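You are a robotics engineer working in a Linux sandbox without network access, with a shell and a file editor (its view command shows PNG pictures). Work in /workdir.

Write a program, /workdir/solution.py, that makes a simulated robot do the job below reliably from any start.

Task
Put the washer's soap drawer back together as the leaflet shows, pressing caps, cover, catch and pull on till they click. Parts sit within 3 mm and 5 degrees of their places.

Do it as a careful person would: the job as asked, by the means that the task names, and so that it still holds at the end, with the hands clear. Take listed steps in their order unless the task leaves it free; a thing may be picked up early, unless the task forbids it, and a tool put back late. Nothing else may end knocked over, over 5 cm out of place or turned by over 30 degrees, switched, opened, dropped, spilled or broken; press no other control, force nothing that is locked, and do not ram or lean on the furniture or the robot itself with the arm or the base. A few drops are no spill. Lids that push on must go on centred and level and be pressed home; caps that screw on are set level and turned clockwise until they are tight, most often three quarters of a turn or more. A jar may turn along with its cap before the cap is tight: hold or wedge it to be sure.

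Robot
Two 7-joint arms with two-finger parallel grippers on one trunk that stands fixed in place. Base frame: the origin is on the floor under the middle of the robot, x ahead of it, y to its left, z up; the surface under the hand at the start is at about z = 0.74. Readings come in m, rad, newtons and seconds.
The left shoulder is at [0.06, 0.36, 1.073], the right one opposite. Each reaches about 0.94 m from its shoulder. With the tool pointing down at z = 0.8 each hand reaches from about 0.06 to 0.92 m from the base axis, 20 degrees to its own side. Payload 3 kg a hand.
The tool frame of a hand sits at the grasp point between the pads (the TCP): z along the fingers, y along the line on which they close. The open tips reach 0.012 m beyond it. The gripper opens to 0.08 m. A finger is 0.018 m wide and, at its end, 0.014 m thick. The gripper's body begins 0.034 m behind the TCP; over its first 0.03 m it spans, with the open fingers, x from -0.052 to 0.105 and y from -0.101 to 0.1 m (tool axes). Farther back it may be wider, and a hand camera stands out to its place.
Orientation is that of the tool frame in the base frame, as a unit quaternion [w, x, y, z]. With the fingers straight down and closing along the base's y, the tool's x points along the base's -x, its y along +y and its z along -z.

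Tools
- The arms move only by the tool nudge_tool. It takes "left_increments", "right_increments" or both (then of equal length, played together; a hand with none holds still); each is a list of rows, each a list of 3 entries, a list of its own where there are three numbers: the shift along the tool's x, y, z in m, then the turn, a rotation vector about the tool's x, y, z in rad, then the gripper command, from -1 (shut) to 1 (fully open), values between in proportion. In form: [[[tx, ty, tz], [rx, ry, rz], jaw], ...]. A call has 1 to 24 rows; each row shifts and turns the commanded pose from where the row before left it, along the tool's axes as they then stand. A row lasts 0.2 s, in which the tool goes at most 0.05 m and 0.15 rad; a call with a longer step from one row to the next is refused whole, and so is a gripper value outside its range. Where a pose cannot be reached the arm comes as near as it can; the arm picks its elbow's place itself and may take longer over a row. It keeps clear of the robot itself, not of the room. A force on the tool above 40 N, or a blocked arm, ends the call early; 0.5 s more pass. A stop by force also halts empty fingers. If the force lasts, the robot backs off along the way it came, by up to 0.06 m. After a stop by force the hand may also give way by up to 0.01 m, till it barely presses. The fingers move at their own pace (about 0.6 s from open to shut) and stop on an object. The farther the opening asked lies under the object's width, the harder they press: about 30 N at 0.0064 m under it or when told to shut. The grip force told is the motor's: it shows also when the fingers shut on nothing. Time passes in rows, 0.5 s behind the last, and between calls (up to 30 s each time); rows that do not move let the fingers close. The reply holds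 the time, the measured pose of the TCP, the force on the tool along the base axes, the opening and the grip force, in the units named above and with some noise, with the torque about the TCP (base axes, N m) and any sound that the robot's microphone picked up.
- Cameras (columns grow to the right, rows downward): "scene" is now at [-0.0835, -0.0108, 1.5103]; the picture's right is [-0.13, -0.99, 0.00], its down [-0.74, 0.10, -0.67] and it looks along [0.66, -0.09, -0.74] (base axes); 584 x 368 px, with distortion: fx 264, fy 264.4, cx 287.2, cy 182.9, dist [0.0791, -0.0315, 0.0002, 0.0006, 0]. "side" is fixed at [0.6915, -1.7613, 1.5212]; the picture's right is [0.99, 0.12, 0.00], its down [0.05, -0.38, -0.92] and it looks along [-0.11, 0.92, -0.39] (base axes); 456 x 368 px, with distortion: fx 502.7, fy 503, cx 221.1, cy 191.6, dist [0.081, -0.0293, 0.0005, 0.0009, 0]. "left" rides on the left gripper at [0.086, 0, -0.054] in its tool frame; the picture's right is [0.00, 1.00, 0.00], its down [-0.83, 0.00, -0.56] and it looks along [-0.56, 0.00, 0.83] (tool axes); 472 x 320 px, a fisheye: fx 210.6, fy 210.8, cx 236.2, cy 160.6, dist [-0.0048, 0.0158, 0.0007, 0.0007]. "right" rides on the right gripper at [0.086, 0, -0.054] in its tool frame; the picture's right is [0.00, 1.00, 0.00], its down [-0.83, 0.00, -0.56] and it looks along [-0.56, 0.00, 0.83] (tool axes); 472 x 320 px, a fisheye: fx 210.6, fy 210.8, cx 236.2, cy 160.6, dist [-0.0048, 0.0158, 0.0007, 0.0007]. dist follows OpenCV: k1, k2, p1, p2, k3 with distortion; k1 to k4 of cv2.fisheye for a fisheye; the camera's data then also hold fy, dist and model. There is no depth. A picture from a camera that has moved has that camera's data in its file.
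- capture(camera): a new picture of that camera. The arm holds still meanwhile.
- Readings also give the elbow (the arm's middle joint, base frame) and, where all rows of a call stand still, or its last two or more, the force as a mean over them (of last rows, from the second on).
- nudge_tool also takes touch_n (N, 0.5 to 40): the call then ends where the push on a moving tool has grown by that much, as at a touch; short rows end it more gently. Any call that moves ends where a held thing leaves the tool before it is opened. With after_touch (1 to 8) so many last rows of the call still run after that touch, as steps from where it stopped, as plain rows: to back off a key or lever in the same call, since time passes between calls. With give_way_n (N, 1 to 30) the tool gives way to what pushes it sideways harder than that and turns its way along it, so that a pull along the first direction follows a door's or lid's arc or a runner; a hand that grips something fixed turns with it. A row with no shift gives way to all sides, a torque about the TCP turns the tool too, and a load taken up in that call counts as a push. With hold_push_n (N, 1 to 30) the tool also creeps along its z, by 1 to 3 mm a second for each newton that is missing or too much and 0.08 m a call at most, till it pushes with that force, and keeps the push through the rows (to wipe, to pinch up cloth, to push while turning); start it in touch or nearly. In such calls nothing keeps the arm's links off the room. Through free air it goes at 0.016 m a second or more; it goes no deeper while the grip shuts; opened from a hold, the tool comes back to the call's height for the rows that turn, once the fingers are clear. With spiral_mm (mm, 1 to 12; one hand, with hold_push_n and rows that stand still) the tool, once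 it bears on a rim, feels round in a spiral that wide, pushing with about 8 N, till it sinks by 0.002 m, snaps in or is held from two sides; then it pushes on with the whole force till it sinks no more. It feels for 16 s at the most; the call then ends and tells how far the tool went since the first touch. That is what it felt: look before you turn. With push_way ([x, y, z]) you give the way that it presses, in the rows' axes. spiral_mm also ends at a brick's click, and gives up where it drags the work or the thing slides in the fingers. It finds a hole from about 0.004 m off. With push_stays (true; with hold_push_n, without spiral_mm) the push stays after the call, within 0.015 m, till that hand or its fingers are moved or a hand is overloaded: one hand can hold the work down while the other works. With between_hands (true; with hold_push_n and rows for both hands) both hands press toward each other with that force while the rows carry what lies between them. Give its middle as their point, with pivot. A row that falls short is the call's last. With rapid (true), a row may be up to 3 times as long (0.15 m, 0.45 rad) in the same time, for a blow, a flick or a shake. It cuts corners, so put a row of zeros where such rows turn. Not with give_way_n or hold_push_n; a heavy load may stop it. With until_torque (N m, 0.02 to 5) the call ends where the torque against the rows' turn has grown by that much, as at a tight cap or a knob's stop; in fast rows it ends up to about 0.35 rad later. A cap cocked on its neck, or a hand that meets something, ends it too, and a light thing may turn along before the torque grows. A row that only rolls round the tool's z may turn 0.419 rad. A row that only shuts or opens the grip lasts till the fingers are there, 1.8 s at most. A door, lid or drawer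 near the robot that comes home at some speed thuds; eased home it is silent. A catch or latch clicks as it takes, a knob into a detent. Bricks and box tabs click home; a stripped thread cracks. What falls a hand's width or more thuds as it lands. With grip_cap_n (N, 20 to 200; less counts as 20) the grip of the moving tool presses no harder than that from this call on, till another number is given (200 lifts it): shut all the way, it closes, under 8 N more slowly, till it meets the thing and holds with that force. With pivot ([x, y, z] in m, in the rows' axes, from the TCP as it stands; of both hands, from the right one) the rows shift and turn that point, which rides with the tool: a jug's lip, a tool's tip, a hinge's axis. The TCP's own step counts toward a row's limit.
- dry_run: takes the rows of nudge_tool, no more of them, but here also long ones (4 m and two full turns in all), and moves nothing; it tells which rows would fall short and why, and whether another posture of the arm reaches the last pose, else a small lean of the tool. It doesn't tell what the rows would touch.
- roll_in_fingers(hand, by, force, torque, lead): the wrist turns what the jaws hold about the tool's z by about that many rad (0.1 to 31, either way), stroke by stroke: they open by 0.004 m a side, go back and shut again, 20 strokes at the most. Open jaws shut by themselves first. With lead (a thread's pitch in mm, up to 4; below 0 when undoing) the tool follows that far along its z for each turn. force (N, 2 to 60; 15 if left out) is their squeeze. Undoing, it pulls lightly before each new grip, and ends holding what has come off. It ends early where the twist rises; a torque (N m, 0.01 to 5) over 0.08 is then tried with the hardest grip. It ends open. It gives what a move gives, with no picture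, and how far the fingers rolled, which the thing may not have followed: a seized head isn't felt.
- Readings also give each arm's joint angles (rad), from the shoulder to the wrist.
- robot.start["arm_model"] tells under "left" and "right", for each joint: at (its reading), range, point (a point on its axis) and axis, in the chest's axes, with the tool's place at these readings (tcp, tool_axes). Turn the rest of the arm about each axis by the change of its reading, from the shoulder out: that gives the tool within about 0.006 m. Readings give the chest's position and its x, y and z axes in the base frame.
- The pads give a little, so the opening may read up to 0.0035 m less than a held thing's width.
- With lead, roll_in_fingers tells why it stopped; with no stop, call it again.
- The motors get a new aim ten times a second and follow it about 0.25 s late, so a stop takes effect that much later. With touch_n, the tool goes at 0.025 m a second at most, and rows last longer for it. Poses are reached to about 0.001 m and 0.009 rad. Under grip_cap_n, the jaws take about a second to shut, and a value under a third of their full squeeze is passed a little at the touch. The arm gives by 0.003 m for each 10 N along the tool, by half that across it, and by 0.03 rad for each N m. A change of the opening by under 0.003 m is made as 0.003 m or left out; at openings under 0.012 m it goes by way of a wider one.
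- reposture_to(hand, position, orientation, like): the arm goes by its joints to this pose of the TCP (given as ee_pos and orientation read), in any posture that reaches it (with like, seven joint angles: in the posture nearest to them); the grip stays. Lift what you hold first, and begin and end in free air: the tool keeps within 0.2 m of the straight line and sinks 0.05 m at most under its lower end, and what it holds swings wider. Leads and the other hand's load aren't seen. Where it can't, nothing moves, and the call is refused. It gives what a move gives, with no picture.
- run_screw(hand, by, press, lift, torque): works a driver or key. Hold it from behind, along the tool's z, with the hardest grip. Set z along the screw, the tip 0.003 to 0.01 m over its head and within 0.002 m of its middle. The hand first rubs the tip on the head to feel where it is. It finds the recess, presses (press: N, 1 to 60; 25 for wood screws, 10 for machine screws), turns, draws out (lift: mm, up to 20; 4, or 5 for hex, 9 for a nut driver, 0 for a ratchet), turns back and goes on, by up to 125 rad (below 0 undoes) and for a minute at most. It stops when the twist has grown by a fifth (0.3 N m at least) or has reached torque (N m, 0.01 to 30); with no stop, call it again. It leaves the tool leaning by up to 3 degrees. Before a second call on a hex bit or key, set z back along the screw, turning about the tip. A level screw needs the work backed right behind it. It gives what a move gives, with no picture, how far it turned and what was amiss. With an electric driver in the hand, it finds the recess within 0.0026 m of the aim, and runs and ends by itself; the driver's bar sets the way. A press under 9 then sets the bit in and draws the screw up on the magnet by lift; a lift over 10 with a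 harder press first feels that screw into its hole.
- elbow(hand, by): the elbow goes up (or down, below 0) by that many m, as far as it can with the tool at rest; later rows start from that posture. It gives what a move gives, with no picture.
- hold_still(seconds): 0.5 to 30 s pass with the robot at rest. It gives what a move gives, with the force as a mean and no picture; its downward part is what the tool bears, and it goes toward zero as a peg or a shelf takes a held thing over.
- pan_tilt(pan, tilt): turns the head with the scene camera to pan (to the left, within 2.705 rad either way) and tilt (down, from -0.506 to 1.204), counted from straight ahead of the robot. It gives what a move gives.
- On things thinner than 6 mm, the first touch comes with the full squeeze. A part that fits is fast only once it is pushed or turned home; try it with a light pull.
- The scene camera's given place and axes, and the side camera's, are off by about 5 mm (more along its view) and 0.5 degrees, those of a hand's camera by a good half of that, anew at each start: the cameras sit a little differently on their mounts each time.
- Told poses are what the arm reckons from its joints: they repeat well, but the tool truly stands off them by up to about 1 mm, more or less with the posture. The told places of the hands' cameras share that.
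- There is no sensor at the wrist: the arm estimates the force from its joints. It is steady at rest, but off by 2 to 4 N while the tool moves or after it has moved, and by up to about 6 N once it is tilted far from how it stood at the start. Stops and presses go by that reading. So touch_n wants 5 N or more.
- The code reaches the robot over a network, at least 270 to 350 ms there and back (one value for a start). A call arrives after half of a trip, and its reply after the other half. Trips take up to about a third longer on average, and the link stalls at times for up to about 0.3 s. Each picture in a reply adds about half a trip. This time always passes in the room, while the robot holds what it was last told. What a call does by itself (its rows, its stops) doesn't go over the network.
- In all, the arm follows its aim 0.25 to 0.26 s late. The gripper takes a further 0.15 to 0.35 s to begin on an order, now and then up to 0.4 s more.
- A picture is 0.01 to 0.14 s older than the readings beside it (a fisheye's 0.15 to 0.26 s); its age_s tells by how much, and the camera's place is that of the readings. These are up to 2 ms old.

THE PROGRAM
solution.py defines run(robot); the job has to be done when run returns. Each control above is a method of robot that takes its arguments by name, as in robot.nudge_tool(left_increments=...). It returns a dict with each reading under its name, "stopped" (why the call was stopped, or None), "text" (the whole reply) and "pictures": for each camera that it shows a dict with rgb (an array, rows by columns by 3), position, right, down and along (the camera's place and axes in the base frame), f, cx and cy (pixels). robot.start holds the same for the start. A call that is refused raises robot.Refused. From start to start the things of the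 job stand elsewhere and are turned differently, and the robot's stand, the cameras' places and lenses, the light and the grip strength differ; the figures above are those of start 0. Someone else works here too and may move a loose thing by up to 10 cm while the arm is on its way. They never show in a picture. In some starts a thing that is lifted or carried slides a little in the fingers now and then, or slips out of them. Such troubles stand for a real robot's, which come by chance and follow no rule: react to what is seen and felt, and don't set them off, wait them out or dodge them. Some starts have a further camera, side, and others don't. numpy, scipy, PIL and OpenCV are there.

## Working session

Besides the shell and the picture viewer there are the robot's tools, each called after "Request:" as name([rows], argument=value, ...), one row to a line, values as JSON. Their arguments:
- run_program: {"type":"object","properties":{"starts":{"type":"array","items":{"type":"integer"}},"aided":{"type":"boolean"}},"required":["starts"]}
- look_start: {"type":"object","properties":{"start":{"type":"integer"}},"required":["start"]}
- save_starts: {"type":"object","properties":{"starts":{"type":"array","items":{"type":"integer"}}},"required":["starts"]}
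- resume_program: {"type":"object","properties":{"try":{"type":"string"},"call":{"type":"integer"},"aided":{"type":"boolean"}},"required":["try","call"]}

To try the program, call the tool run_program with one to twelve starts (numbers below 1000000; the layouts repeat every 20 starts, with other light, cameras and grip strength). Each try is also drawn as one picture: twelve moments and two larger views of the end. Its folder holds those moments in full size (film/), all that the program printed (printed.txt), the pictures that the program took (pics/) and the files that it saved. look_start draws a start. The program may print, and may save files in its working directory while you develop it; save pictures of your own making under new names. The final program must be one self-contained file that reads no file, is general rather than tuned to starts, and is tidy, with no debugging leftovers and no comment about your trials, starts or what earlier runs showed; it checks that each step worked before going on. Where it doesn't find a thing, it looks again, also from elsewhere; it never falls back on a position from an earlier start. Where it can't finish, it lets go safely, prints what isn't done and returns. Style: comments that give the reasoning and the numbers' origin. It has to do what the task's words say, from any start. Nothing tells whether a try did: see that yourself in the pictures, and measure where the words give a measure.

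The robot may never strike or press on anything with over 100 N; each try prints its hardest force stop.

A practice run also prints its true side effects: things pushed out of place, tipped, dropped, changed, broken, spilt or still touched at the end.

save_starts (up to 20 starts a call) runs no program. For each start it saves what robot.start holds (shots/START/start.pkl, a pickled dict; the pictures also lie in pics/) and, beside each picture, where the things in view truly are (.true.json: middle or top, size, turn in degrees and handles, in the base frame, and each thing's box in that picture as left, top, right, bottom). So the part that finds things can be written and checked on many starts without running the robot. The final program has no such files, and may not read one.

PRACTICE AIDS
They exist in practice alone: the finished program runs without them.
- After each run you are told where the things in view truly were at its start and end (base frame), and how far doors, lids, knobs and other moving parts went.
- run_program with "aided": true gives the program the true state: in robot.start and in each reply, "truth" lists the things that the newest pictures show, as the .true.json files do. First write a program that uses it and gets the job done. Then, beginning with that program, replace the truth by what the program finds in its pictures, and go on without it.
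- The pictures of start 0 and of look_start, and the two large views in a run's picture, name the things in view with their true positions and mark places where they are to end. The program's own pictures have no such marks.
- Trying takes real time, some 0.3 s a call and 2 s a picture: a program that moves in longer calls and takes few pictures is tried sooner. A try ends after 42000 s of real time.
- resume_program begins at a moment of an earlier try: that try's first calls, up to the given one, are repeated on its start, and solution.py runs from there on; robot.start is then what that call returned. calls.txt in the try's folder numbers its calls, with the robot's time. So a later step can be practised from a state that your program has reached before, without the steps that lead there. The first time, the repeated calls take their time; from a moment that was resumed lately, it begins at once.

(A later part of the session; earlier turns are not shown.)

View /workdir/w/scenes0.png

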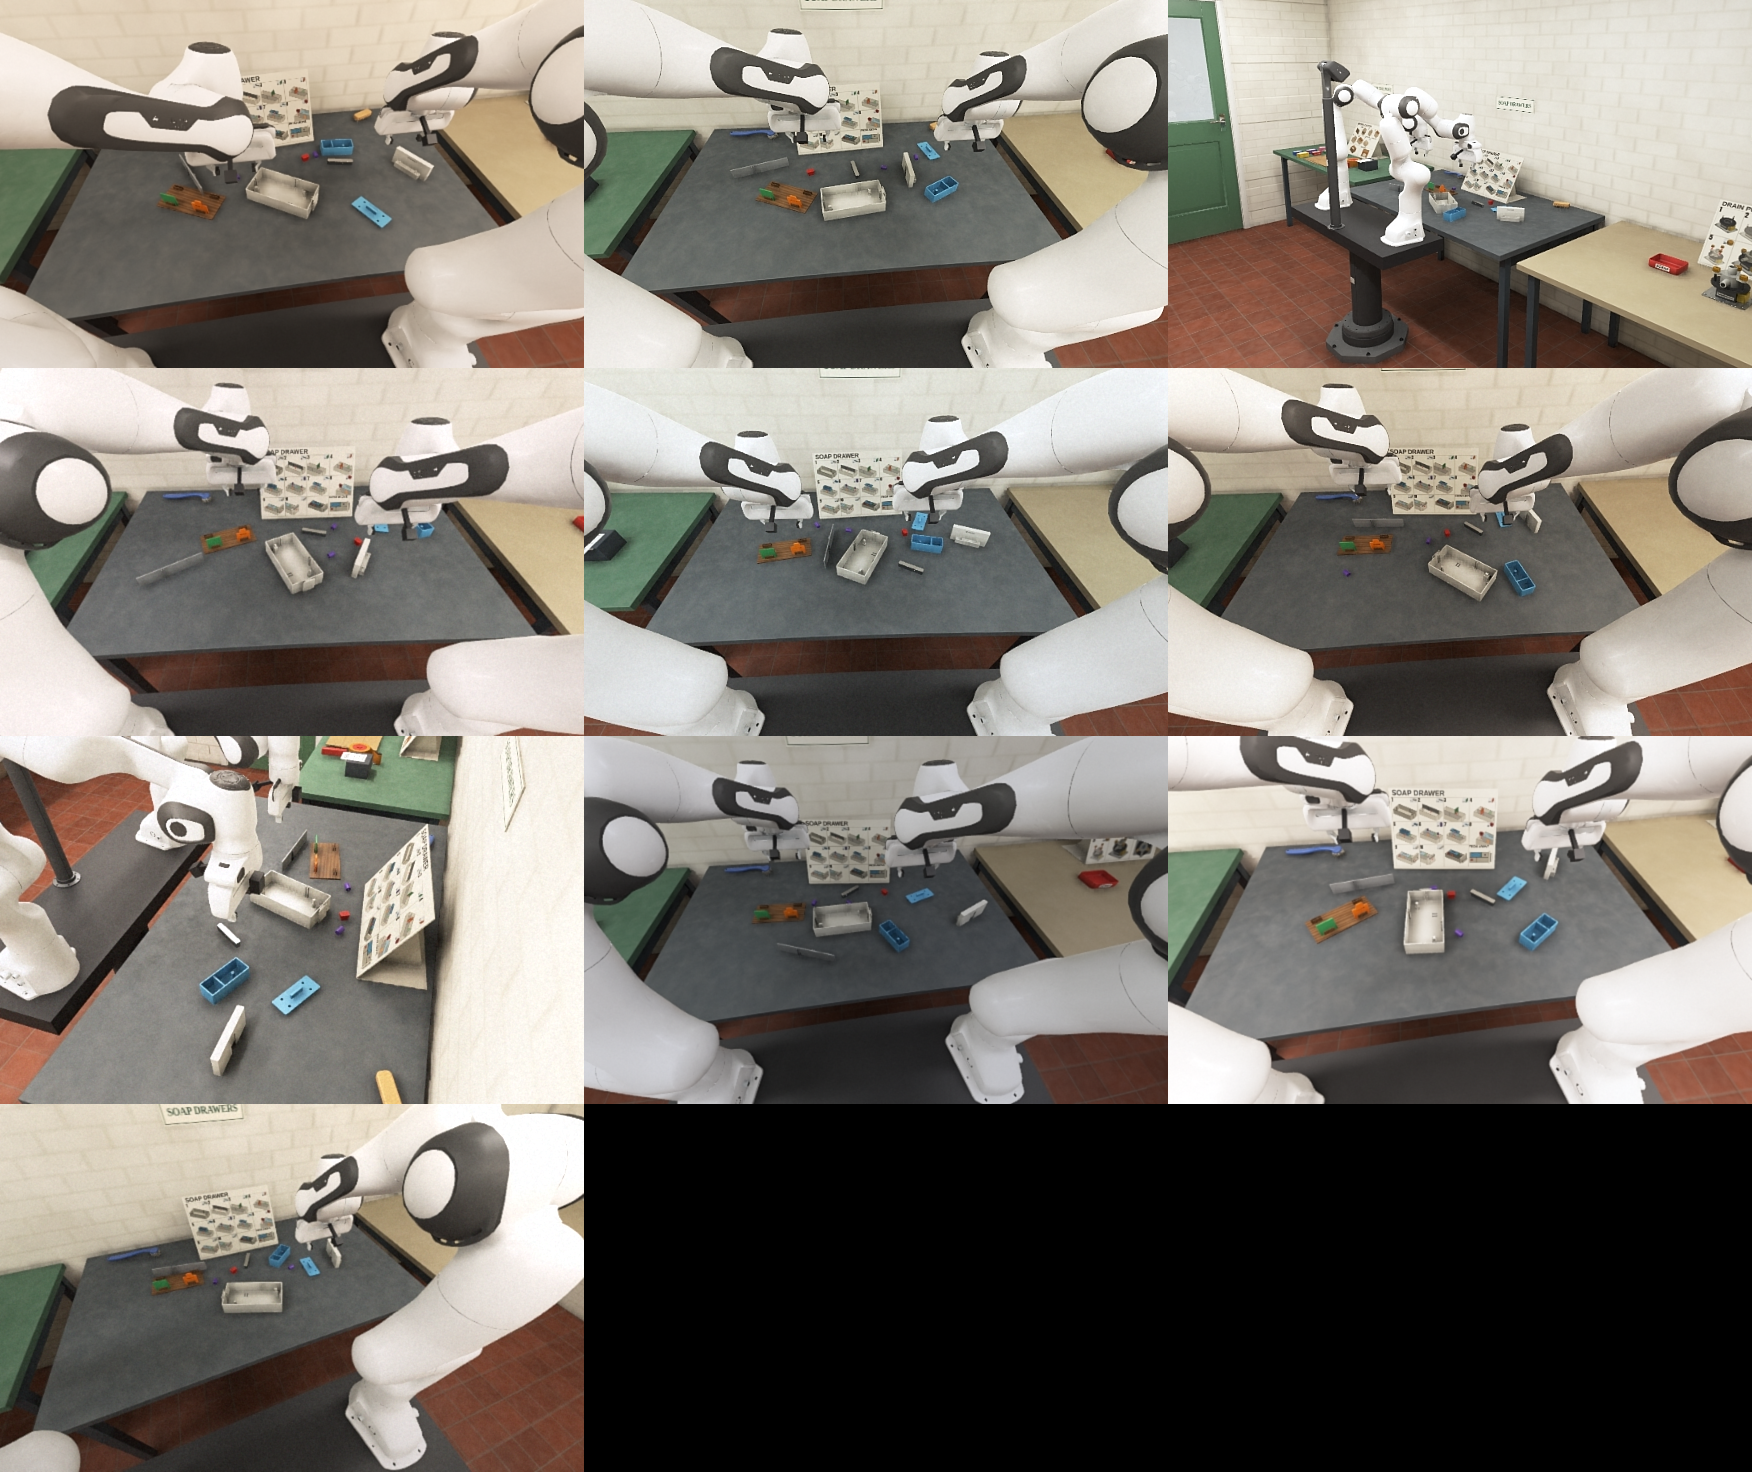

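View /workdir/w/scenes1.png

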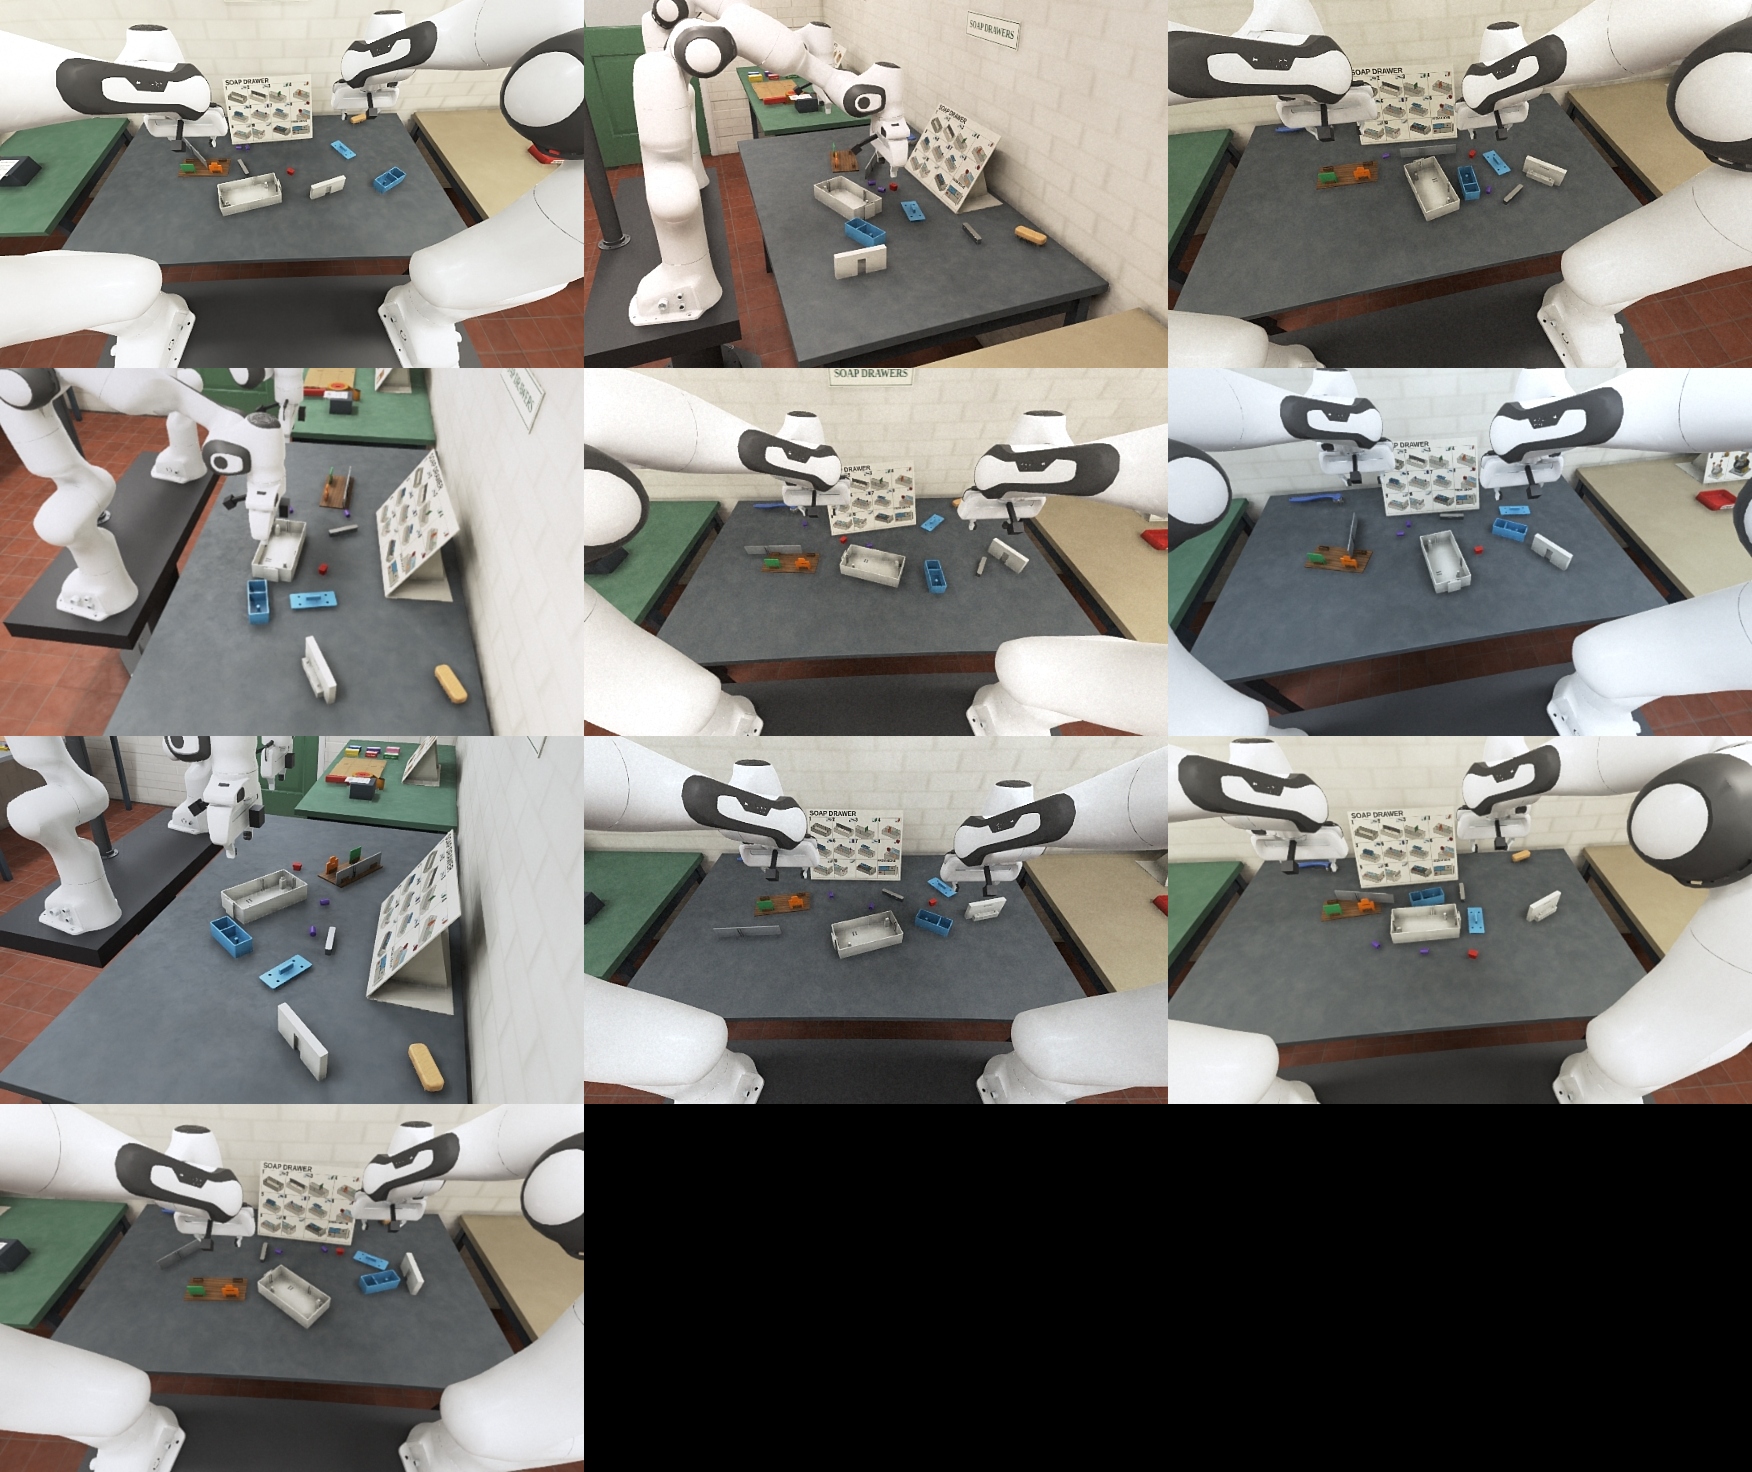

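```bash
cd /workdir; sed -n 151,300p /tmp/all.txt | cut -c1-110 | sed 's/\[0\.[0-9]*, 0\.[0-9]*, 0\.0[0-9]*\] //'
```

```text
   red release catch            [0.786, 0.046, 0.751] 113.0 0 [0.74, 0.762] 
   short green divider          [0.659, 0.436, 0.772] -11.0 0 [0.746, 0.797] 
   silver drawer pull           [0.902, -0.342, 0.75] 177.0 0 [0.74, 0.76] 
   white dispenser body         [0.589, -0.01, 0.766] -70.0 0 [0.74, 0.792] 
   white front panel            [0.509, -0.398, 0.775] 91.0 0 [0.74, 0.811] 
   wooden drying rack           [0.682, 0.37, 0.751] -101.0 0 [0.74, 0.762] 
== start 12
   light blue softener cover    [0.633, -0.335, 0.753] -165.0 0 [0.74, 0.766] 
   light blue softener insert   [0.54, -0.194, 0.761] 180.0 0 [0.74, 0.782] 
   long grey divider            [0.741, -0.071, 0.763] 86.0 0 [0.74, 0.786] 
   orange liquid gate           [0.654, 0.193, 0.776] -1.0 1 [0.745, 0.806] 
   purple siphon cap            [0.498, -0.262, 0.749] -29.0 90 [0.74, 0.758] 
   purple siphon cap            [0.762, 0.106, 0.749] -76.0 90 [0.74, 0.758] 
   red release catch            [0.695, -0.249, 0.751] 143.0 0 [0.74, 0.762] 
   short green divider          [0.657, 0.313, 0.772] -1.0 0 [0.746, 0.797] 
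   silver drawer pull           [0.46, -0.345, 0.75] 35.0 0 [0.74, 0.76] 
   white dispenser body         [0.549, -0.052, 0.766] 13.0 0 [0.74, 0.792] 
   white front panel            [0.521, -0.479, 0.775] 136.0 0 [0.74, 0.811] 
   wooden drying rack           [0.69, 0.252, 0.751] -91.0 0 [0.74, 0.762] 
== start 13
   light blue softener cover    [0.649, -0.295, 0.753] 14.0 0 [0.74, 0.766] 
   light blue softener insert   [0.494, -0.336, 0.761] 104.0 0 [0.74, 0.782] 
   long grey divider            [0.714, 0.292, 0.769] -93.0 0 [0.746, 0.792] 
   orange liquid gate           [0.641, 0.235, 0.776] -3.0 1 [0.745, 0.806] 
   purple siphon cap            [0.517, 0.14, 0.749] 111.0 90 [0.74, 0.758] 
   purple siphon cap            [0.724, 0.143, 0.749] 110.0 90 [0.74, 0.758] 
   red release catch            [0.666, -0.166, 0.751] 68.0 0 [0.74, 0.762] 
   short green divider          [0.646, 0.355, 0.772] -3.0 0 [0.746, 0.797] 
   silver drawer pull           [0.717, 0.041, 0.75] 117.0 0 [0.74, 0.76] 
   white dispenser body         [0.52, -0.105, 0.766] -93.0 0 [0.74, 0.792] 
   white front panel            [0.686, -0.551, 0.775] -152.0 0 [0.74, 0.811] 
   wooden drying rack           [0.679, 0.293, 0.751] -93.0 0 [0.74, 0.762] 
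== start 14
   leaflet                      [0.912, -0.045, 0.873] [0.42, 0.193, 0.265] -81.0 0 [0.74, 1.005] 
   light blue softener cover    [0.856, -0.35, 0.753] 136.0 0 [0.74, 0.766] 
   light blue softener insert   [0.51, -0.281, 0.761] 0.0 0 [0.74, 0.782] 
   long grey divider            [0.669, 0.38, 0.769] 89.0 0 [0.746, 0.792] 
   orange liquid gate           [0.58, 0.246, 0.776] -4.0 1 [0.745, 0.806] 
   purple siphon cap            [0.703, -0.029, 0.749] 99.0 90 [0.74, 0.758] 
   purple siphon cap            [0.865, 0.286, 0.749] -162.0 90 [0.74, 0.758] 
   red release catch            [0.74, 0.089, 0.751] 145.0 0 [0.74, 0.762] 
   short green divider          [0.588, 0.366, 0.772] -4.0 0 [0.746, 0.797] 
   silver drawer pull           [0.562, -0.487, 0.75] 58.0 0 [0.74, 0.76] 
   white dispenser body         [0.573, -0.036, 0.766] 71.0 0 [0.74, 0.792] 
   white front panel            [0.604, -0.604, 0.775] -60.0 0 [0.74, 0.811] 
   wooden drying rack           [0.619, 0.303, 0.751] -94.0 0 [0.74, 0.762] 
== start 15
   leaflet                      [0.984, -0.076, 0.873] [0.42, 0.193, 0.265] -92.0 0 [0.74, 1.005] 
   light blue softener cover    [0.835, -0.435, 0.753] -98.0 0 [0.74, 0.766] 
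   light blue softener insert   [0.7, -0.369, 0.761] 57.0 0 [0.74, 0.782] 
   long grey divider            [0.77, 0.263, 0.767] 180.0 2 [0.74, 0.794] 
   orange liquid gate           [0.615, 0.261, 0.776] -17.0 1 [0.745, 0.806] 
   purple siphon cap            [0.762, 0.078, 0.749] 88.0 90 [0.74, 0.758] 
   purple siphon cap            [0.818, 0.044, 0.749] 4.0 90 [0.74, 0.758] 
   red release catch            [0.615, -0.218, 0.751] 96.0 0 [0.74, 0.762] 
   short green divider          [0.651, 0.376, 0.772] -17.0 0 [0.746, 0.797] 
   silver drawer pull           [0.835, -0.148, 0.75] -9.0 0 [0.74, 0.76] 
   white dispenser body         [0.573, -0.079, 0.766] -172.0 0 [0.74, 0.792] 
   white front panel            [0.547, -0.482, 0.775] -59.0 0 [0.74, 0.811] 
   wooden drying rack           [0.667, 0.308, 0.751] -107.0 0 [0.74, 0.762] 
== start 16
   light blue softener cover    [0.667, -0.433, 0.753] -121.0 0 [0.74, 0.766] 
   light blue softener insert   [0.487, -0.355, 0.761] 144.0 0 [0.74, 0.782] 
   long grey divider            [0.757, 0.127, 0.769] -121.0 0 [0.746, 0.792] 
   orange liquid gate           [0.666, 0.111, 0.776] -31.0 1 [0.745, 0.806] 
   purple siphon cap            [0.686, -0.091, 0.749] 32.0 90 [0.74, 0.758] 
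   purple siphon cap            [0.69, -0.252, 0.749] 106.0 90 [0.74, 0.758] 
   red release catch            [0.542, 0.105, 0.751] 177.0 0 [0.74, 0.762] 
   short green divider          [0.728, 0.214, 0.772] -31.0 0 [0.746, 0.797] 
   silver drawer pull           [0.746, -0.28, 0.75] -175.0 0 [0.74, 0.76] 
   white dispenser body         [0.504, -0.137, 0.766] -126.0 0 [0.74, 0.792] 
   white front panel            [0.772, -0.644, 0.775] 49.0 0 [0.74, 0.811] 
   wooden drying rack           [0.727, 0.145, 0.751] -121.0 0 [0.74, 0.762] 
== start 17
   light blue softener cover    [0.818, -0.32, 0.753] 35.0 0 [0.74, 0.766] 
   light blue softener insert   [0.589, -0.243, 0.761] -118.0 0 [0.74, 0.782] 
   long grey divider            [0.538, 0.457, 0.763] 93.0 0 [0.74, 0.786] 
   orange liquid gate           [0.685, 0.31, 0.776] 10.0 1 [0.745, 0.806] 
   purple siphon cap            [0.69, -0.001, 0.749] 167.0 90 [0.74, 0.758] 
   purple siphon cap            [0.759, 0.179, 0.749] -161.0 90 [0.74, 0.758] 
   red release catch            [0.711, -0.262, 0.751] 121.0 0 [0.74, 0.762] 
   short green divider          [0.663, 0.428, 0.772] 10.0 0 [0.746, 0.797] 
   silver drawer pull           [0.759, -0.094, 0.75] -34.0 0 [0.74, 0.76] 
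   white dispenser body         [0.526, 0.02, 0.766] 108.0 0 [0.74, 0.792] 
   white front panel            [0.646, -0.458, 0.775] -166.0 0 [0.74, 0.811] 
   wooden drying rack           [0.709, 0.376, 0.751] -80.0 0 [0.74, 0.762] 
== start 18
   light blue softener cover    [0.617, -0.158, 0.753] 176.0 0 [0.74, 0.766] 
   light blue softener insert   [0.743, 0.025, 0.761] 104.0 0 [0.74, 0.782] 
   long grey divider            [0.76, 0.272, 0.769] -100.0 0 [0.746, 0.792] 
   orange liquid gate           [0.704, 0.259, 0.776] 7.0 1 [0.745, 0.806] 
   purple siphon cap            [0.485, 0.039, 0.749] -91.0 90 [0.74, 0.758] 
   purple siphon cap            [0.527, 0.208, 0.749] -131.0 90 [0.74, 0.758] 
   red release catch            [0.455, -0.125, 0.751] 66.0 0 [0.74, 0.762] 
   short green divider          [0.689, 0.378, 0.772] 7.0 0 [0.746, 0.797] 
   silver drawer pull           [0.778, -0.122, 0.75] 88.0 0 [0.74, 0.76] 
   white dispenser body         [0.601, 0.029, 0.766] -88.0 0 [0.74, 0.792] 
   white front panel            [0.637, -0.429, 0.775] -150.0 0 [0.74, 0.811] 
   wooden drying rack           [0.731, 0.323, 0.751] -83.0 0 [0.74, 0.762] 
== start 19
   leaflet                      [0.948, -0.031, 0.873] [0.42, 0.193, 0.265] -97.0 0 [0.74, 1.005] 
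   light blue softener cover    [0.732, -0.3, 0.753] 61.0 0 [0.74, 0.766] 
   light blue softener insert   [0.602, -0.308, 0.761] 109.0 0 [0.74, 0.782] 
   long grey divider            [0.723, 0.469, 0.763] -39.0 0 [0.74, 0.786] 
   orange liquid gate           [0.514, 0.238, 0.776] 3.0 1 [0.745, 0.806] 
   purple siphon cap            [0.763, 0.084, 0.749] -117.0 90 [0.74, 0.758] 
   purple siphon cap            [0.787, -0.113, 0.749] 37.0 90 [0.74, 0.758] 
   red release catch            [0.775, -0.177, 0.751] -95.0 0 [0.74, 0.762] 
   short green divider          [0.508, 0.358, 0.772] 3.0 0 [0.746, 0.797] 
   silver drawer pull           [0.752, 0.145, 0.75] 88.0 0 [0.74, 0.76] 
   white dispenser body         [0.52, 0.016, 0.766] 50.0 0 [0.74, 0.792] 
   white front panel            [0.64, -0.438, 0.775] -87.0 0 [0.74, 0.811] 
   wooden drying rack           [0.546, 0.3, 0.751] -87.0 0 [0.74, 0.762] 
```

```bash
cd /workdir; cat > solution.py <<'EOF'
import numpy as np, pickle, time
from scipy.spatial.transform import Rotation as Rot

def quat2R(q): return Rot.from_quat([q[1],q[2],q[3],q[0]]).as_matrix()
def R2quat(R):
    q=Rot.from_matrix(R).as_quat(); return [q[3],q[0],q[1],q[2]]
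DOWN=np.diag([-1.,1,-1])
def Rz(a): return Rot.from_rotvec([0,0,a]).as_matrix()
def Ry(a): return Rot.from_rotvec([0,a,0]).as_matrix()

class Bot:
    def __init__(s,robot):
        s.r=robot; s.st=robot.start; s.jaw={'left':1,'right':1}; s.log=[]
    def pose(s,h): return np.array(s.st[h+'_ee_pos']),quat2R(s.st[h+'_orientation'])
    def goto(s,h,p,R,**kw):
        for it in range(3):
            p0,R0=s.pose(h)
            rv=Rot.from_matrix(R0.T@R).as_rotvec()
            d=np.array(p)-p0
            if np.linalg.norm(d)<0.001 and np.linalg.norm(rv)<0.01: break
            n=int(max(1,np.ceil(np.linalg.norm(d)/0.045),np.ceil(np.linalg.norm(rv)/0.14)))
            rows=[]
            Rc=R0
            for i in range(min(n,24)):
                rows.append([list(Rc.T@d/n),list(rv/n),s.jaw[h]])
                Rc=Rc@Rot.from_rotvec(rv/n).as_matrix()
            t=time.time()
            s.st=s.r.nudge_tool(**{h+'_increments':rows},**kw)
            print('nudge',n,time.time()-t,list(s.st.get('pictures',{})),s.st['stopped'],np.round(s.pose(h)[0]-p,4))
    def cap(s,c):
        t=time.time()
        r=s.r.capture(camera=c)
        print('cap',time.time()-t,list(r['pictures']))
        s.log.append(r)
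        return r

def run(robot):
    b=Bot(robot)
    print([a for a in dir(robot) if not a.startswith('_')])
    # leaflet
    L=np.array([0.94,-0.04,0.873])
    b.goto('left',[0.4,0.4,1.05],DOWN)
    print(b.st['text'])
    print({k:v for k,v in b.st.items() if k not in('text','pictures')})
    for dy,dz,dist in [(0,0,0.28),(0.11,0.06,0.17),(0,0.06,0.17),(-0.11,0.06,0.17),(-0.11,-0.05,0.17),(0,-0.05,0.17),(0.11,-0.05,0.17)]:
        # camera looks along +x tilted down 30 deg
        look=np.array([np.cos(0.52),0,-np.sin(0.52)])
        R=Ry(-np.radians(26))@DOWN
        up=np.array([np.sin(0.52),0,np.cos(0.52)])
        cam=L+np.array([0,dy,0])+up*dz-look*dist-np.array([0.02,0,0])
        p=cam-R@np.array([0.086,0,-0.054])
        print(p)
        b.goto('right',p,R)
        r=b.cap('right')
    print(r['text'])
    pickle.dump(b.log,open('log.pkl','wb'))
EOF
```

```text
(no output)
```

Request:
look_start(start=7)

```text
time: 0.0
left_ee_pos: [0.6701, 0.2007, 1.0352]
left_orientation: [0.0, 0.0, 1.0, 0.0]
left_ft_force: [0.0, 0.0, 0.0]
left_moment: [0.0, 0.0, 0.0]
left_opening: 0.0799
left_grasp_force: 0.0
left_joint angles: [0.195, 0.279, 0.066, 1.792, -0.021, 1.07, 0.269]
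left_elbow: [0.2219, 0.3219, 1.354]
right_ee_pos: [0.4708, -0.2344, 1.0766]
right_orientation: [0.0, 0.0, 1.0, 0.0]
right_ft_force: [0.0, 0.0, 0.0]
right_moment: [0.0, 0.0, 0.0]
right_opening: 0.0799
right_grasp_force: 0.0
right_joint angles: [0.162, -0.365, 0.126, 2.438, 0.051, 1.065, 0.255]
right_elbow: [0.023, -0.3558, 1.3969]
chest position: [-0.0, -0.0, 1.0729]
chest axes: [[1.0, 0.0004, 0.0], [-0.0004, 1.0, 0.0], [0.0, 0.0, 1.0]]
head pan, tilt: [-0.143, 0.853]
pictures: runs/002_start7/pics/000_scene.png, runs/002_start7/pics/000_right.png, runs/002_start7/pics/000_left.png, runs/002_start7/pics/000_side.png
```

Request:
run_program(starts=[7], aided=true)

```text
start 7: the program ran to its end; ended at 33 s after 26 calls; force stops 0; side effects: none; picture: runs/003_start7/film.png
truly, at the start (base frame, m): white dispenser body middle [0.58, 0.015, 0.766], turned -89.0 degrees; long grey divider middle [0.425, 0.167, 0.763], turned -111.0 degrees; short green divider middle [0.641, 0.362, 0.772], turned -3.0 degrees; orange liquid gate middle [0.635, 0.242, 0.776], turned -3.0 degrees; light blue softener insert middle [0.463, -0.188, 0.761], turned 28.0 degrees; white front panel middle [0.539, -0.546, 0.775], turned 26.0 degrees; purple siphon cap middle [0.713, 0.149, 0.749], turned -21.0 degrees; purple siphon cap middle [0.693, -0.018, 0.749], turned 40.0 degrees; light blue softener cover middle [0.699, -0.369, 0.753], turned 109.0 degrees; red release catch middle [0.742, -0.198, 0.751], turned 34.0 degrees; silver drawer pull middle [0.77, -0.029, 0.75], turned 33.0 degrees; wooden drying rack middle [0.673, 0.301, 0.751], turned -93.0 degrees; leaflet middle [0.94, -0.04, 0.873], turned -96.0 degrees
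truly, at the end (base frame, m): white dispenser body middle [0.58, 0.015, 0.766], turned -89.0 degrees; long grey divider middle [0.425, 0.167, 0.763], turned -111.0 degrees; short green divider middle [0.641, 0.362, 0.772], turned -3.0 degrees; orange liquid gate middle [0.635, 0.242, 0.776], turned -3.0 degrees; light blue softener insert middle [0.463, -0.188, 0.761], turned 28.0 degrees; white front panel middle [0.539, -0.546, 0.775], turned 26.0 degrees; purple siphon cap middle [0.713, 0.149, 0.749], turned -21.0 degrees; purple siphon cap middle [0.693, -0.018, 0.749], turned 40.0 degrees; light blue softener cover middle [0.699, -0.369, 0.753], turned 109.0 degrees; red release catch middle [0.742, -0.198, 0.751], turned 34.0 degrees; silver drawer pull middle [0.77, -0.029, 0.75], turned 33.0 degrees; leaflet middle [0.94, -0.04, 0.873], turned -96.0 degrees; wooden drying rack middle [0.673, 0.301, 0.751], turned -93.0 degrees
0.811]}, {'name': 'purple siphon cap', 'centre': [0.713, 0.149, 0.749], 'size': [0.018, 0.018, 0.027], 'yaw': -21.0, 'tilt': 90, 'foot_top_z': [0.74, 0.758]}, {'name': 'purple siphon cap', 'centre': [0.693, -0.018, 0.749], 'size': [0.018, 0.018, 0.027], 'yaw': 40.0, 'tilt': 90, 'foot_top_z': [0.74, 0.758]}, {'name': 'light blue softener cover', 'centre': [0.699, -0.369, 0.753], 'size': [0.132, 0.055, 0.026], 'yaw': 109.0, 'tilt': 0, 'foot_top_z': [0.74, 0.766]}, {'name': 'red release catch', 'centre': [0.742, -0.198, 0.751], 'size': [0.03, 0.02, 0.022], 'yaw': 34.0, 'tilt': 0, 'foot_top_z': [0.74, 0.762]}, {'name': 'silver drawer pull', 'centre': [0.77, -0.029, 0.75], 'size': [0.017, 0.104, 0.02], 'yaw': 33.0, 'tilt': 0, 'foot_top_z': [0.74, 0.76]}, {'name': 'wooden drying rack', 'centre': [0.673, 0.301, 0.751], 'size': [0.22, 0.11, 0.022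], 'yaw': -93.0, 'tilt': 0, 'foot_top_z': [0.74, 0.762]}]}
[ 0.77797896 -0.04        1.00129148]
nudge 9 1.4412248134613037 [] None [ 0.0004 -0.0014 -0.0001]
nudge 1 0.9778523445129395 [] None [ 0.0001  0.0007 -0.0002]
cap 0.8789994716644287 ['right']
[0.90325188 0.07       0.99870381]
nudge 4 1.2497713565826416 [] None [-0.0548 -0.0463  0.0011]
nudge 2 0.7989327907562256 [] None [-0.0544 -0.0464  0.0003]
nudge 2 0.7084548473358154 [] None [-0.0545 -0.0459  0.0008]
cap 1.1334185600280762 ['right']
[ 0.90325188 -0.04        0.99870381]
nudge 2 0.8284738063812256 [] None [-0.0496  0.0546  0.0001]
nudge 2 0.667879581451416 [] None [-0.0483  0.0528  0.0006]
nudge 2 0.635124683380127 [] None [-0.0464  0.0488 -0.    ]
cap 0.9591679573059082 ['right']
[ 0.90325188 -0.15        0.99870381]
nudge 4 1.6873948574066162 [] None [ 0.0005  0.0013 -0.0006]
nudge 1 1.4110558032989502 [] None [-0.0001 -0.0013  0.0018]
nudge 1 0.6596698760986328 [] None [ 0.0001  0.0001 -0.0013]
cap 1.0395781993865967 ['right']
[ 0.84859506 -0.15        0.9032437 ]
nudge 3 1.453343152999878 [] None [ 0.0009  0.0004 -0.0003]
nudge 1 0.8752312660217285 [] None [-0.0004 -0.0003 -0.0005]
cap 0.9816875457763672 ['right']
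[ 0.84859506 -0.04        0.9032437 ]
nudge 3 1.0132534503936768 [] None [ 0.0001 -0.0001  0.0014]
nudge 1 0.7005703449249268 [] None [-0.0002  0.     -0.0001]
cap 1.0494353771209717 ['right']
[0.84859506 0.07       0.9032437 ]
nudge 3 1.2642521858215332 [] None [-0.0015 -0.0353 -0.0008]
nudge 1 0.9731943607330322 [] None [-0.0022 -0.0342 -0.0014]
nudge 1 0.6742398738861084 [] None [-0.0026 -0.0324 -0.0004]
cap 0.949791669845581 ['right']
taken
```

View /workdir/runs/002_start7/pics/000_scene.png

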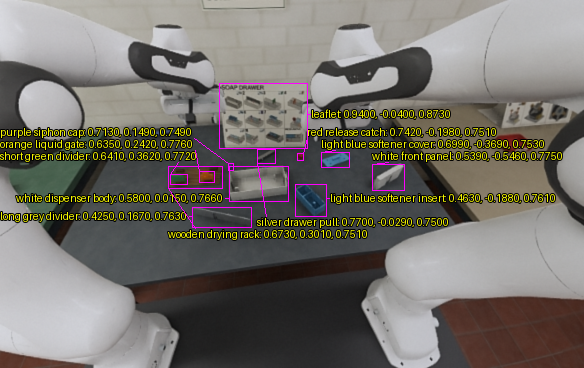

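```bash
cd /workdir; ls -R runs/003_start7 | head -70; cut -c1-400 runs/003_start7/printed.txt | head -40; cat runs/003_start7/calls.txt | head
```

```text
runs/003_start7:
calls.txt
film
film.png
log.pkl
pics
printed.txt
solution.py

runs/003_start7/film:
00_0s.png
01_5s.png
02_5s.png
03_11s.png
04_11s.png
05_18s.png
06_18s.png
07_24s.png
08_24s.png
09_30s.png
10_30s.png
11_33s.png

runs/003_start7/pics:
000_left.json
000_left.png
000_right.json
000_right.png
000_scene.json
000_scene.png
000_side.json
000_side.png
005_right.json
005_right.png
010_right.json
010_right.png
014_right.json
014_right.png
019_right.json
019_right.png
023_right.json
023_right.png
026_right.json
026_right.png
031_right.json
031_right.png
['Refused', 'start']
nudge 8 1.4624981880187988 [] None [-0.0003 -0.0006  0.0004]
time: 2.5
left_ee_pos: [0.3997, 0.3994, 1.0504]
left_orientation: [0.001, -0.001, 1.0, -0.001]
left_ft_force: [0.2, -0.9, 0.2]
left_moment: [0.29, -0.01, 0.15]
left_opening: 0.0799
left_grasp_force: 0.0
left_joint angles: [0.005, -0.637, -0.115, 2.723, -0.077, 1.051, -0.049]
left_elbow: [-0.0621, 0.3701, 1.3762]
right_ee_pos: [0.4707, -0.2342, 1.0766]
right_orientation: [0.0, -0.001, 1.0, 0.0]
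right_ft_force: [0.4, -1.2, 0.3]
right_moment: [0.27, -0.1, -0.14]
right_opening: 0.0799
right_grasp_force: 0.1
right_joint angles: [0.162, -0.363, 0.126, 2.438, 0.051, 1.065, 0.255]
right_elbow: [0.023, -0.3558, 1.3969]
left joints allow a turn about the tool's z of: [4.538, -3.142]
chest position: [-0.0002, 0.0001, 1.0729]
chest axes: [[1.0, 0.0002, 0.0001], [-0.0002, 1.0, 0.0], [-0.0001, 0.0, 1.0]]
head pan, tilt: [-0.143, 0.853]
{'stopped': None, 'time': 2.5, 'left_ee_pos': [0.3997, 0.3994, 1.0504], 'left_orientation': [0.001, -0.001, 1.0, -0.001], 'left_ft_force': [0.2, -0.9, 0.2], 'left_moment': [0.29, -0.01, 0.15], 'left_opening': 0.0799, 'left_grasp_force': 0.0, 'left_joint angles': [0.005, -0.637, -0.115, 2.723, -0.077, 1.051, -0.049], 'left_elbow': [-0.0621, 0.3701, 1.3762], 'right_ee_pos': [0.4707, -0.2342, 1.0766]
[ 0.77797896 -0.04        1.00129148]
nudge 9 1.4412248134613037 [] None [ 0.0004 -0.0014 -0.0001]
nudge 1 0.9778523445129395 [] None [ 0.0001  0.0007 -0.0002]
cap 0.8789994716644287 ['right']
[0.90325188 0.07       0.99870381]
nudge 4 1.2497713565826416 [] None [-0.0548 -0.0463  0.0011]
nudge 2 0.7989327907562256 [] None [-0.0544 -0.0464  0.0003]
nudge 2 0.7084548473358154 [] None [-0.0545 -0.0459  0.0008]
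cap 1.1334185600280762 ['right']
[ 0.90325188 -0.04        0.99870381]
nudge 2 0.8284738063812256 [] None [-0.0496  0.0546  0.0001]
nudge 2 0.667879581451416 [] None [-0.0483  0.0528  0.0006]
nudge 2 0.635124683380127 [] None [-0.0464  0.0488 -0.    ]
cap 0.9591679573059082 ['right']
[ 0.90325188 -0.15        0.99870381]
nudge 4 1.6873948574066162 [] None [ 0.0005  0.0013 -0.0006]
1 2.5 s nudge_tool
2 5.2 s nudge_tool
3 6.2 s nudge_tool
4 6.6 s capture
5 8.6 s nudge_tool
6 10.0 s nudge_tool
7 11.1 s nudge_tool
8 11.4 s capture
9 12.7 s nudge_tool
10 13.8 s nudge_tool
```

```bash
cd /workdir; cat > w/mont.py <<'EOF'
import sys
from PIL import Image, ImageDraw
def mont(files,out,cols=2,scale=1.0,crop=None):
    ims=[Image.open(f).convert('RGB') for f in files]
    if crop: ims=[i.crop(crop) for i in ims]
    ims=[i.resize((int(i.width*scale),int(i.height*scale)),Image.LANCZOS) for i in ims]
    w=max(i.width for i in ims);h=max(i.height for i in ims)
    rows=(len(ims)+cols-1)//cols
    W=Image.new('RGB',(w*cols,h*rows))
    for k,i in enumerate(ims):
        ImageDraw.Draw(i).text((3,3),files[k].split('/')[-1],fill=(255,255,0))
        W.paste(i,((k%cols)*w,(k//cols)*h))
    W.save(out)
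if __name__=='__main__':
    mont(sys.argv[4:],sys.argv[1],int(sys.argv[2]),float(sys.argv[3]))
EOF
python3 w/mont.py w/m.png 2 2 runs/003_start7/pics/{005,019,023,026}_right.png
```

```text
(no output)
```

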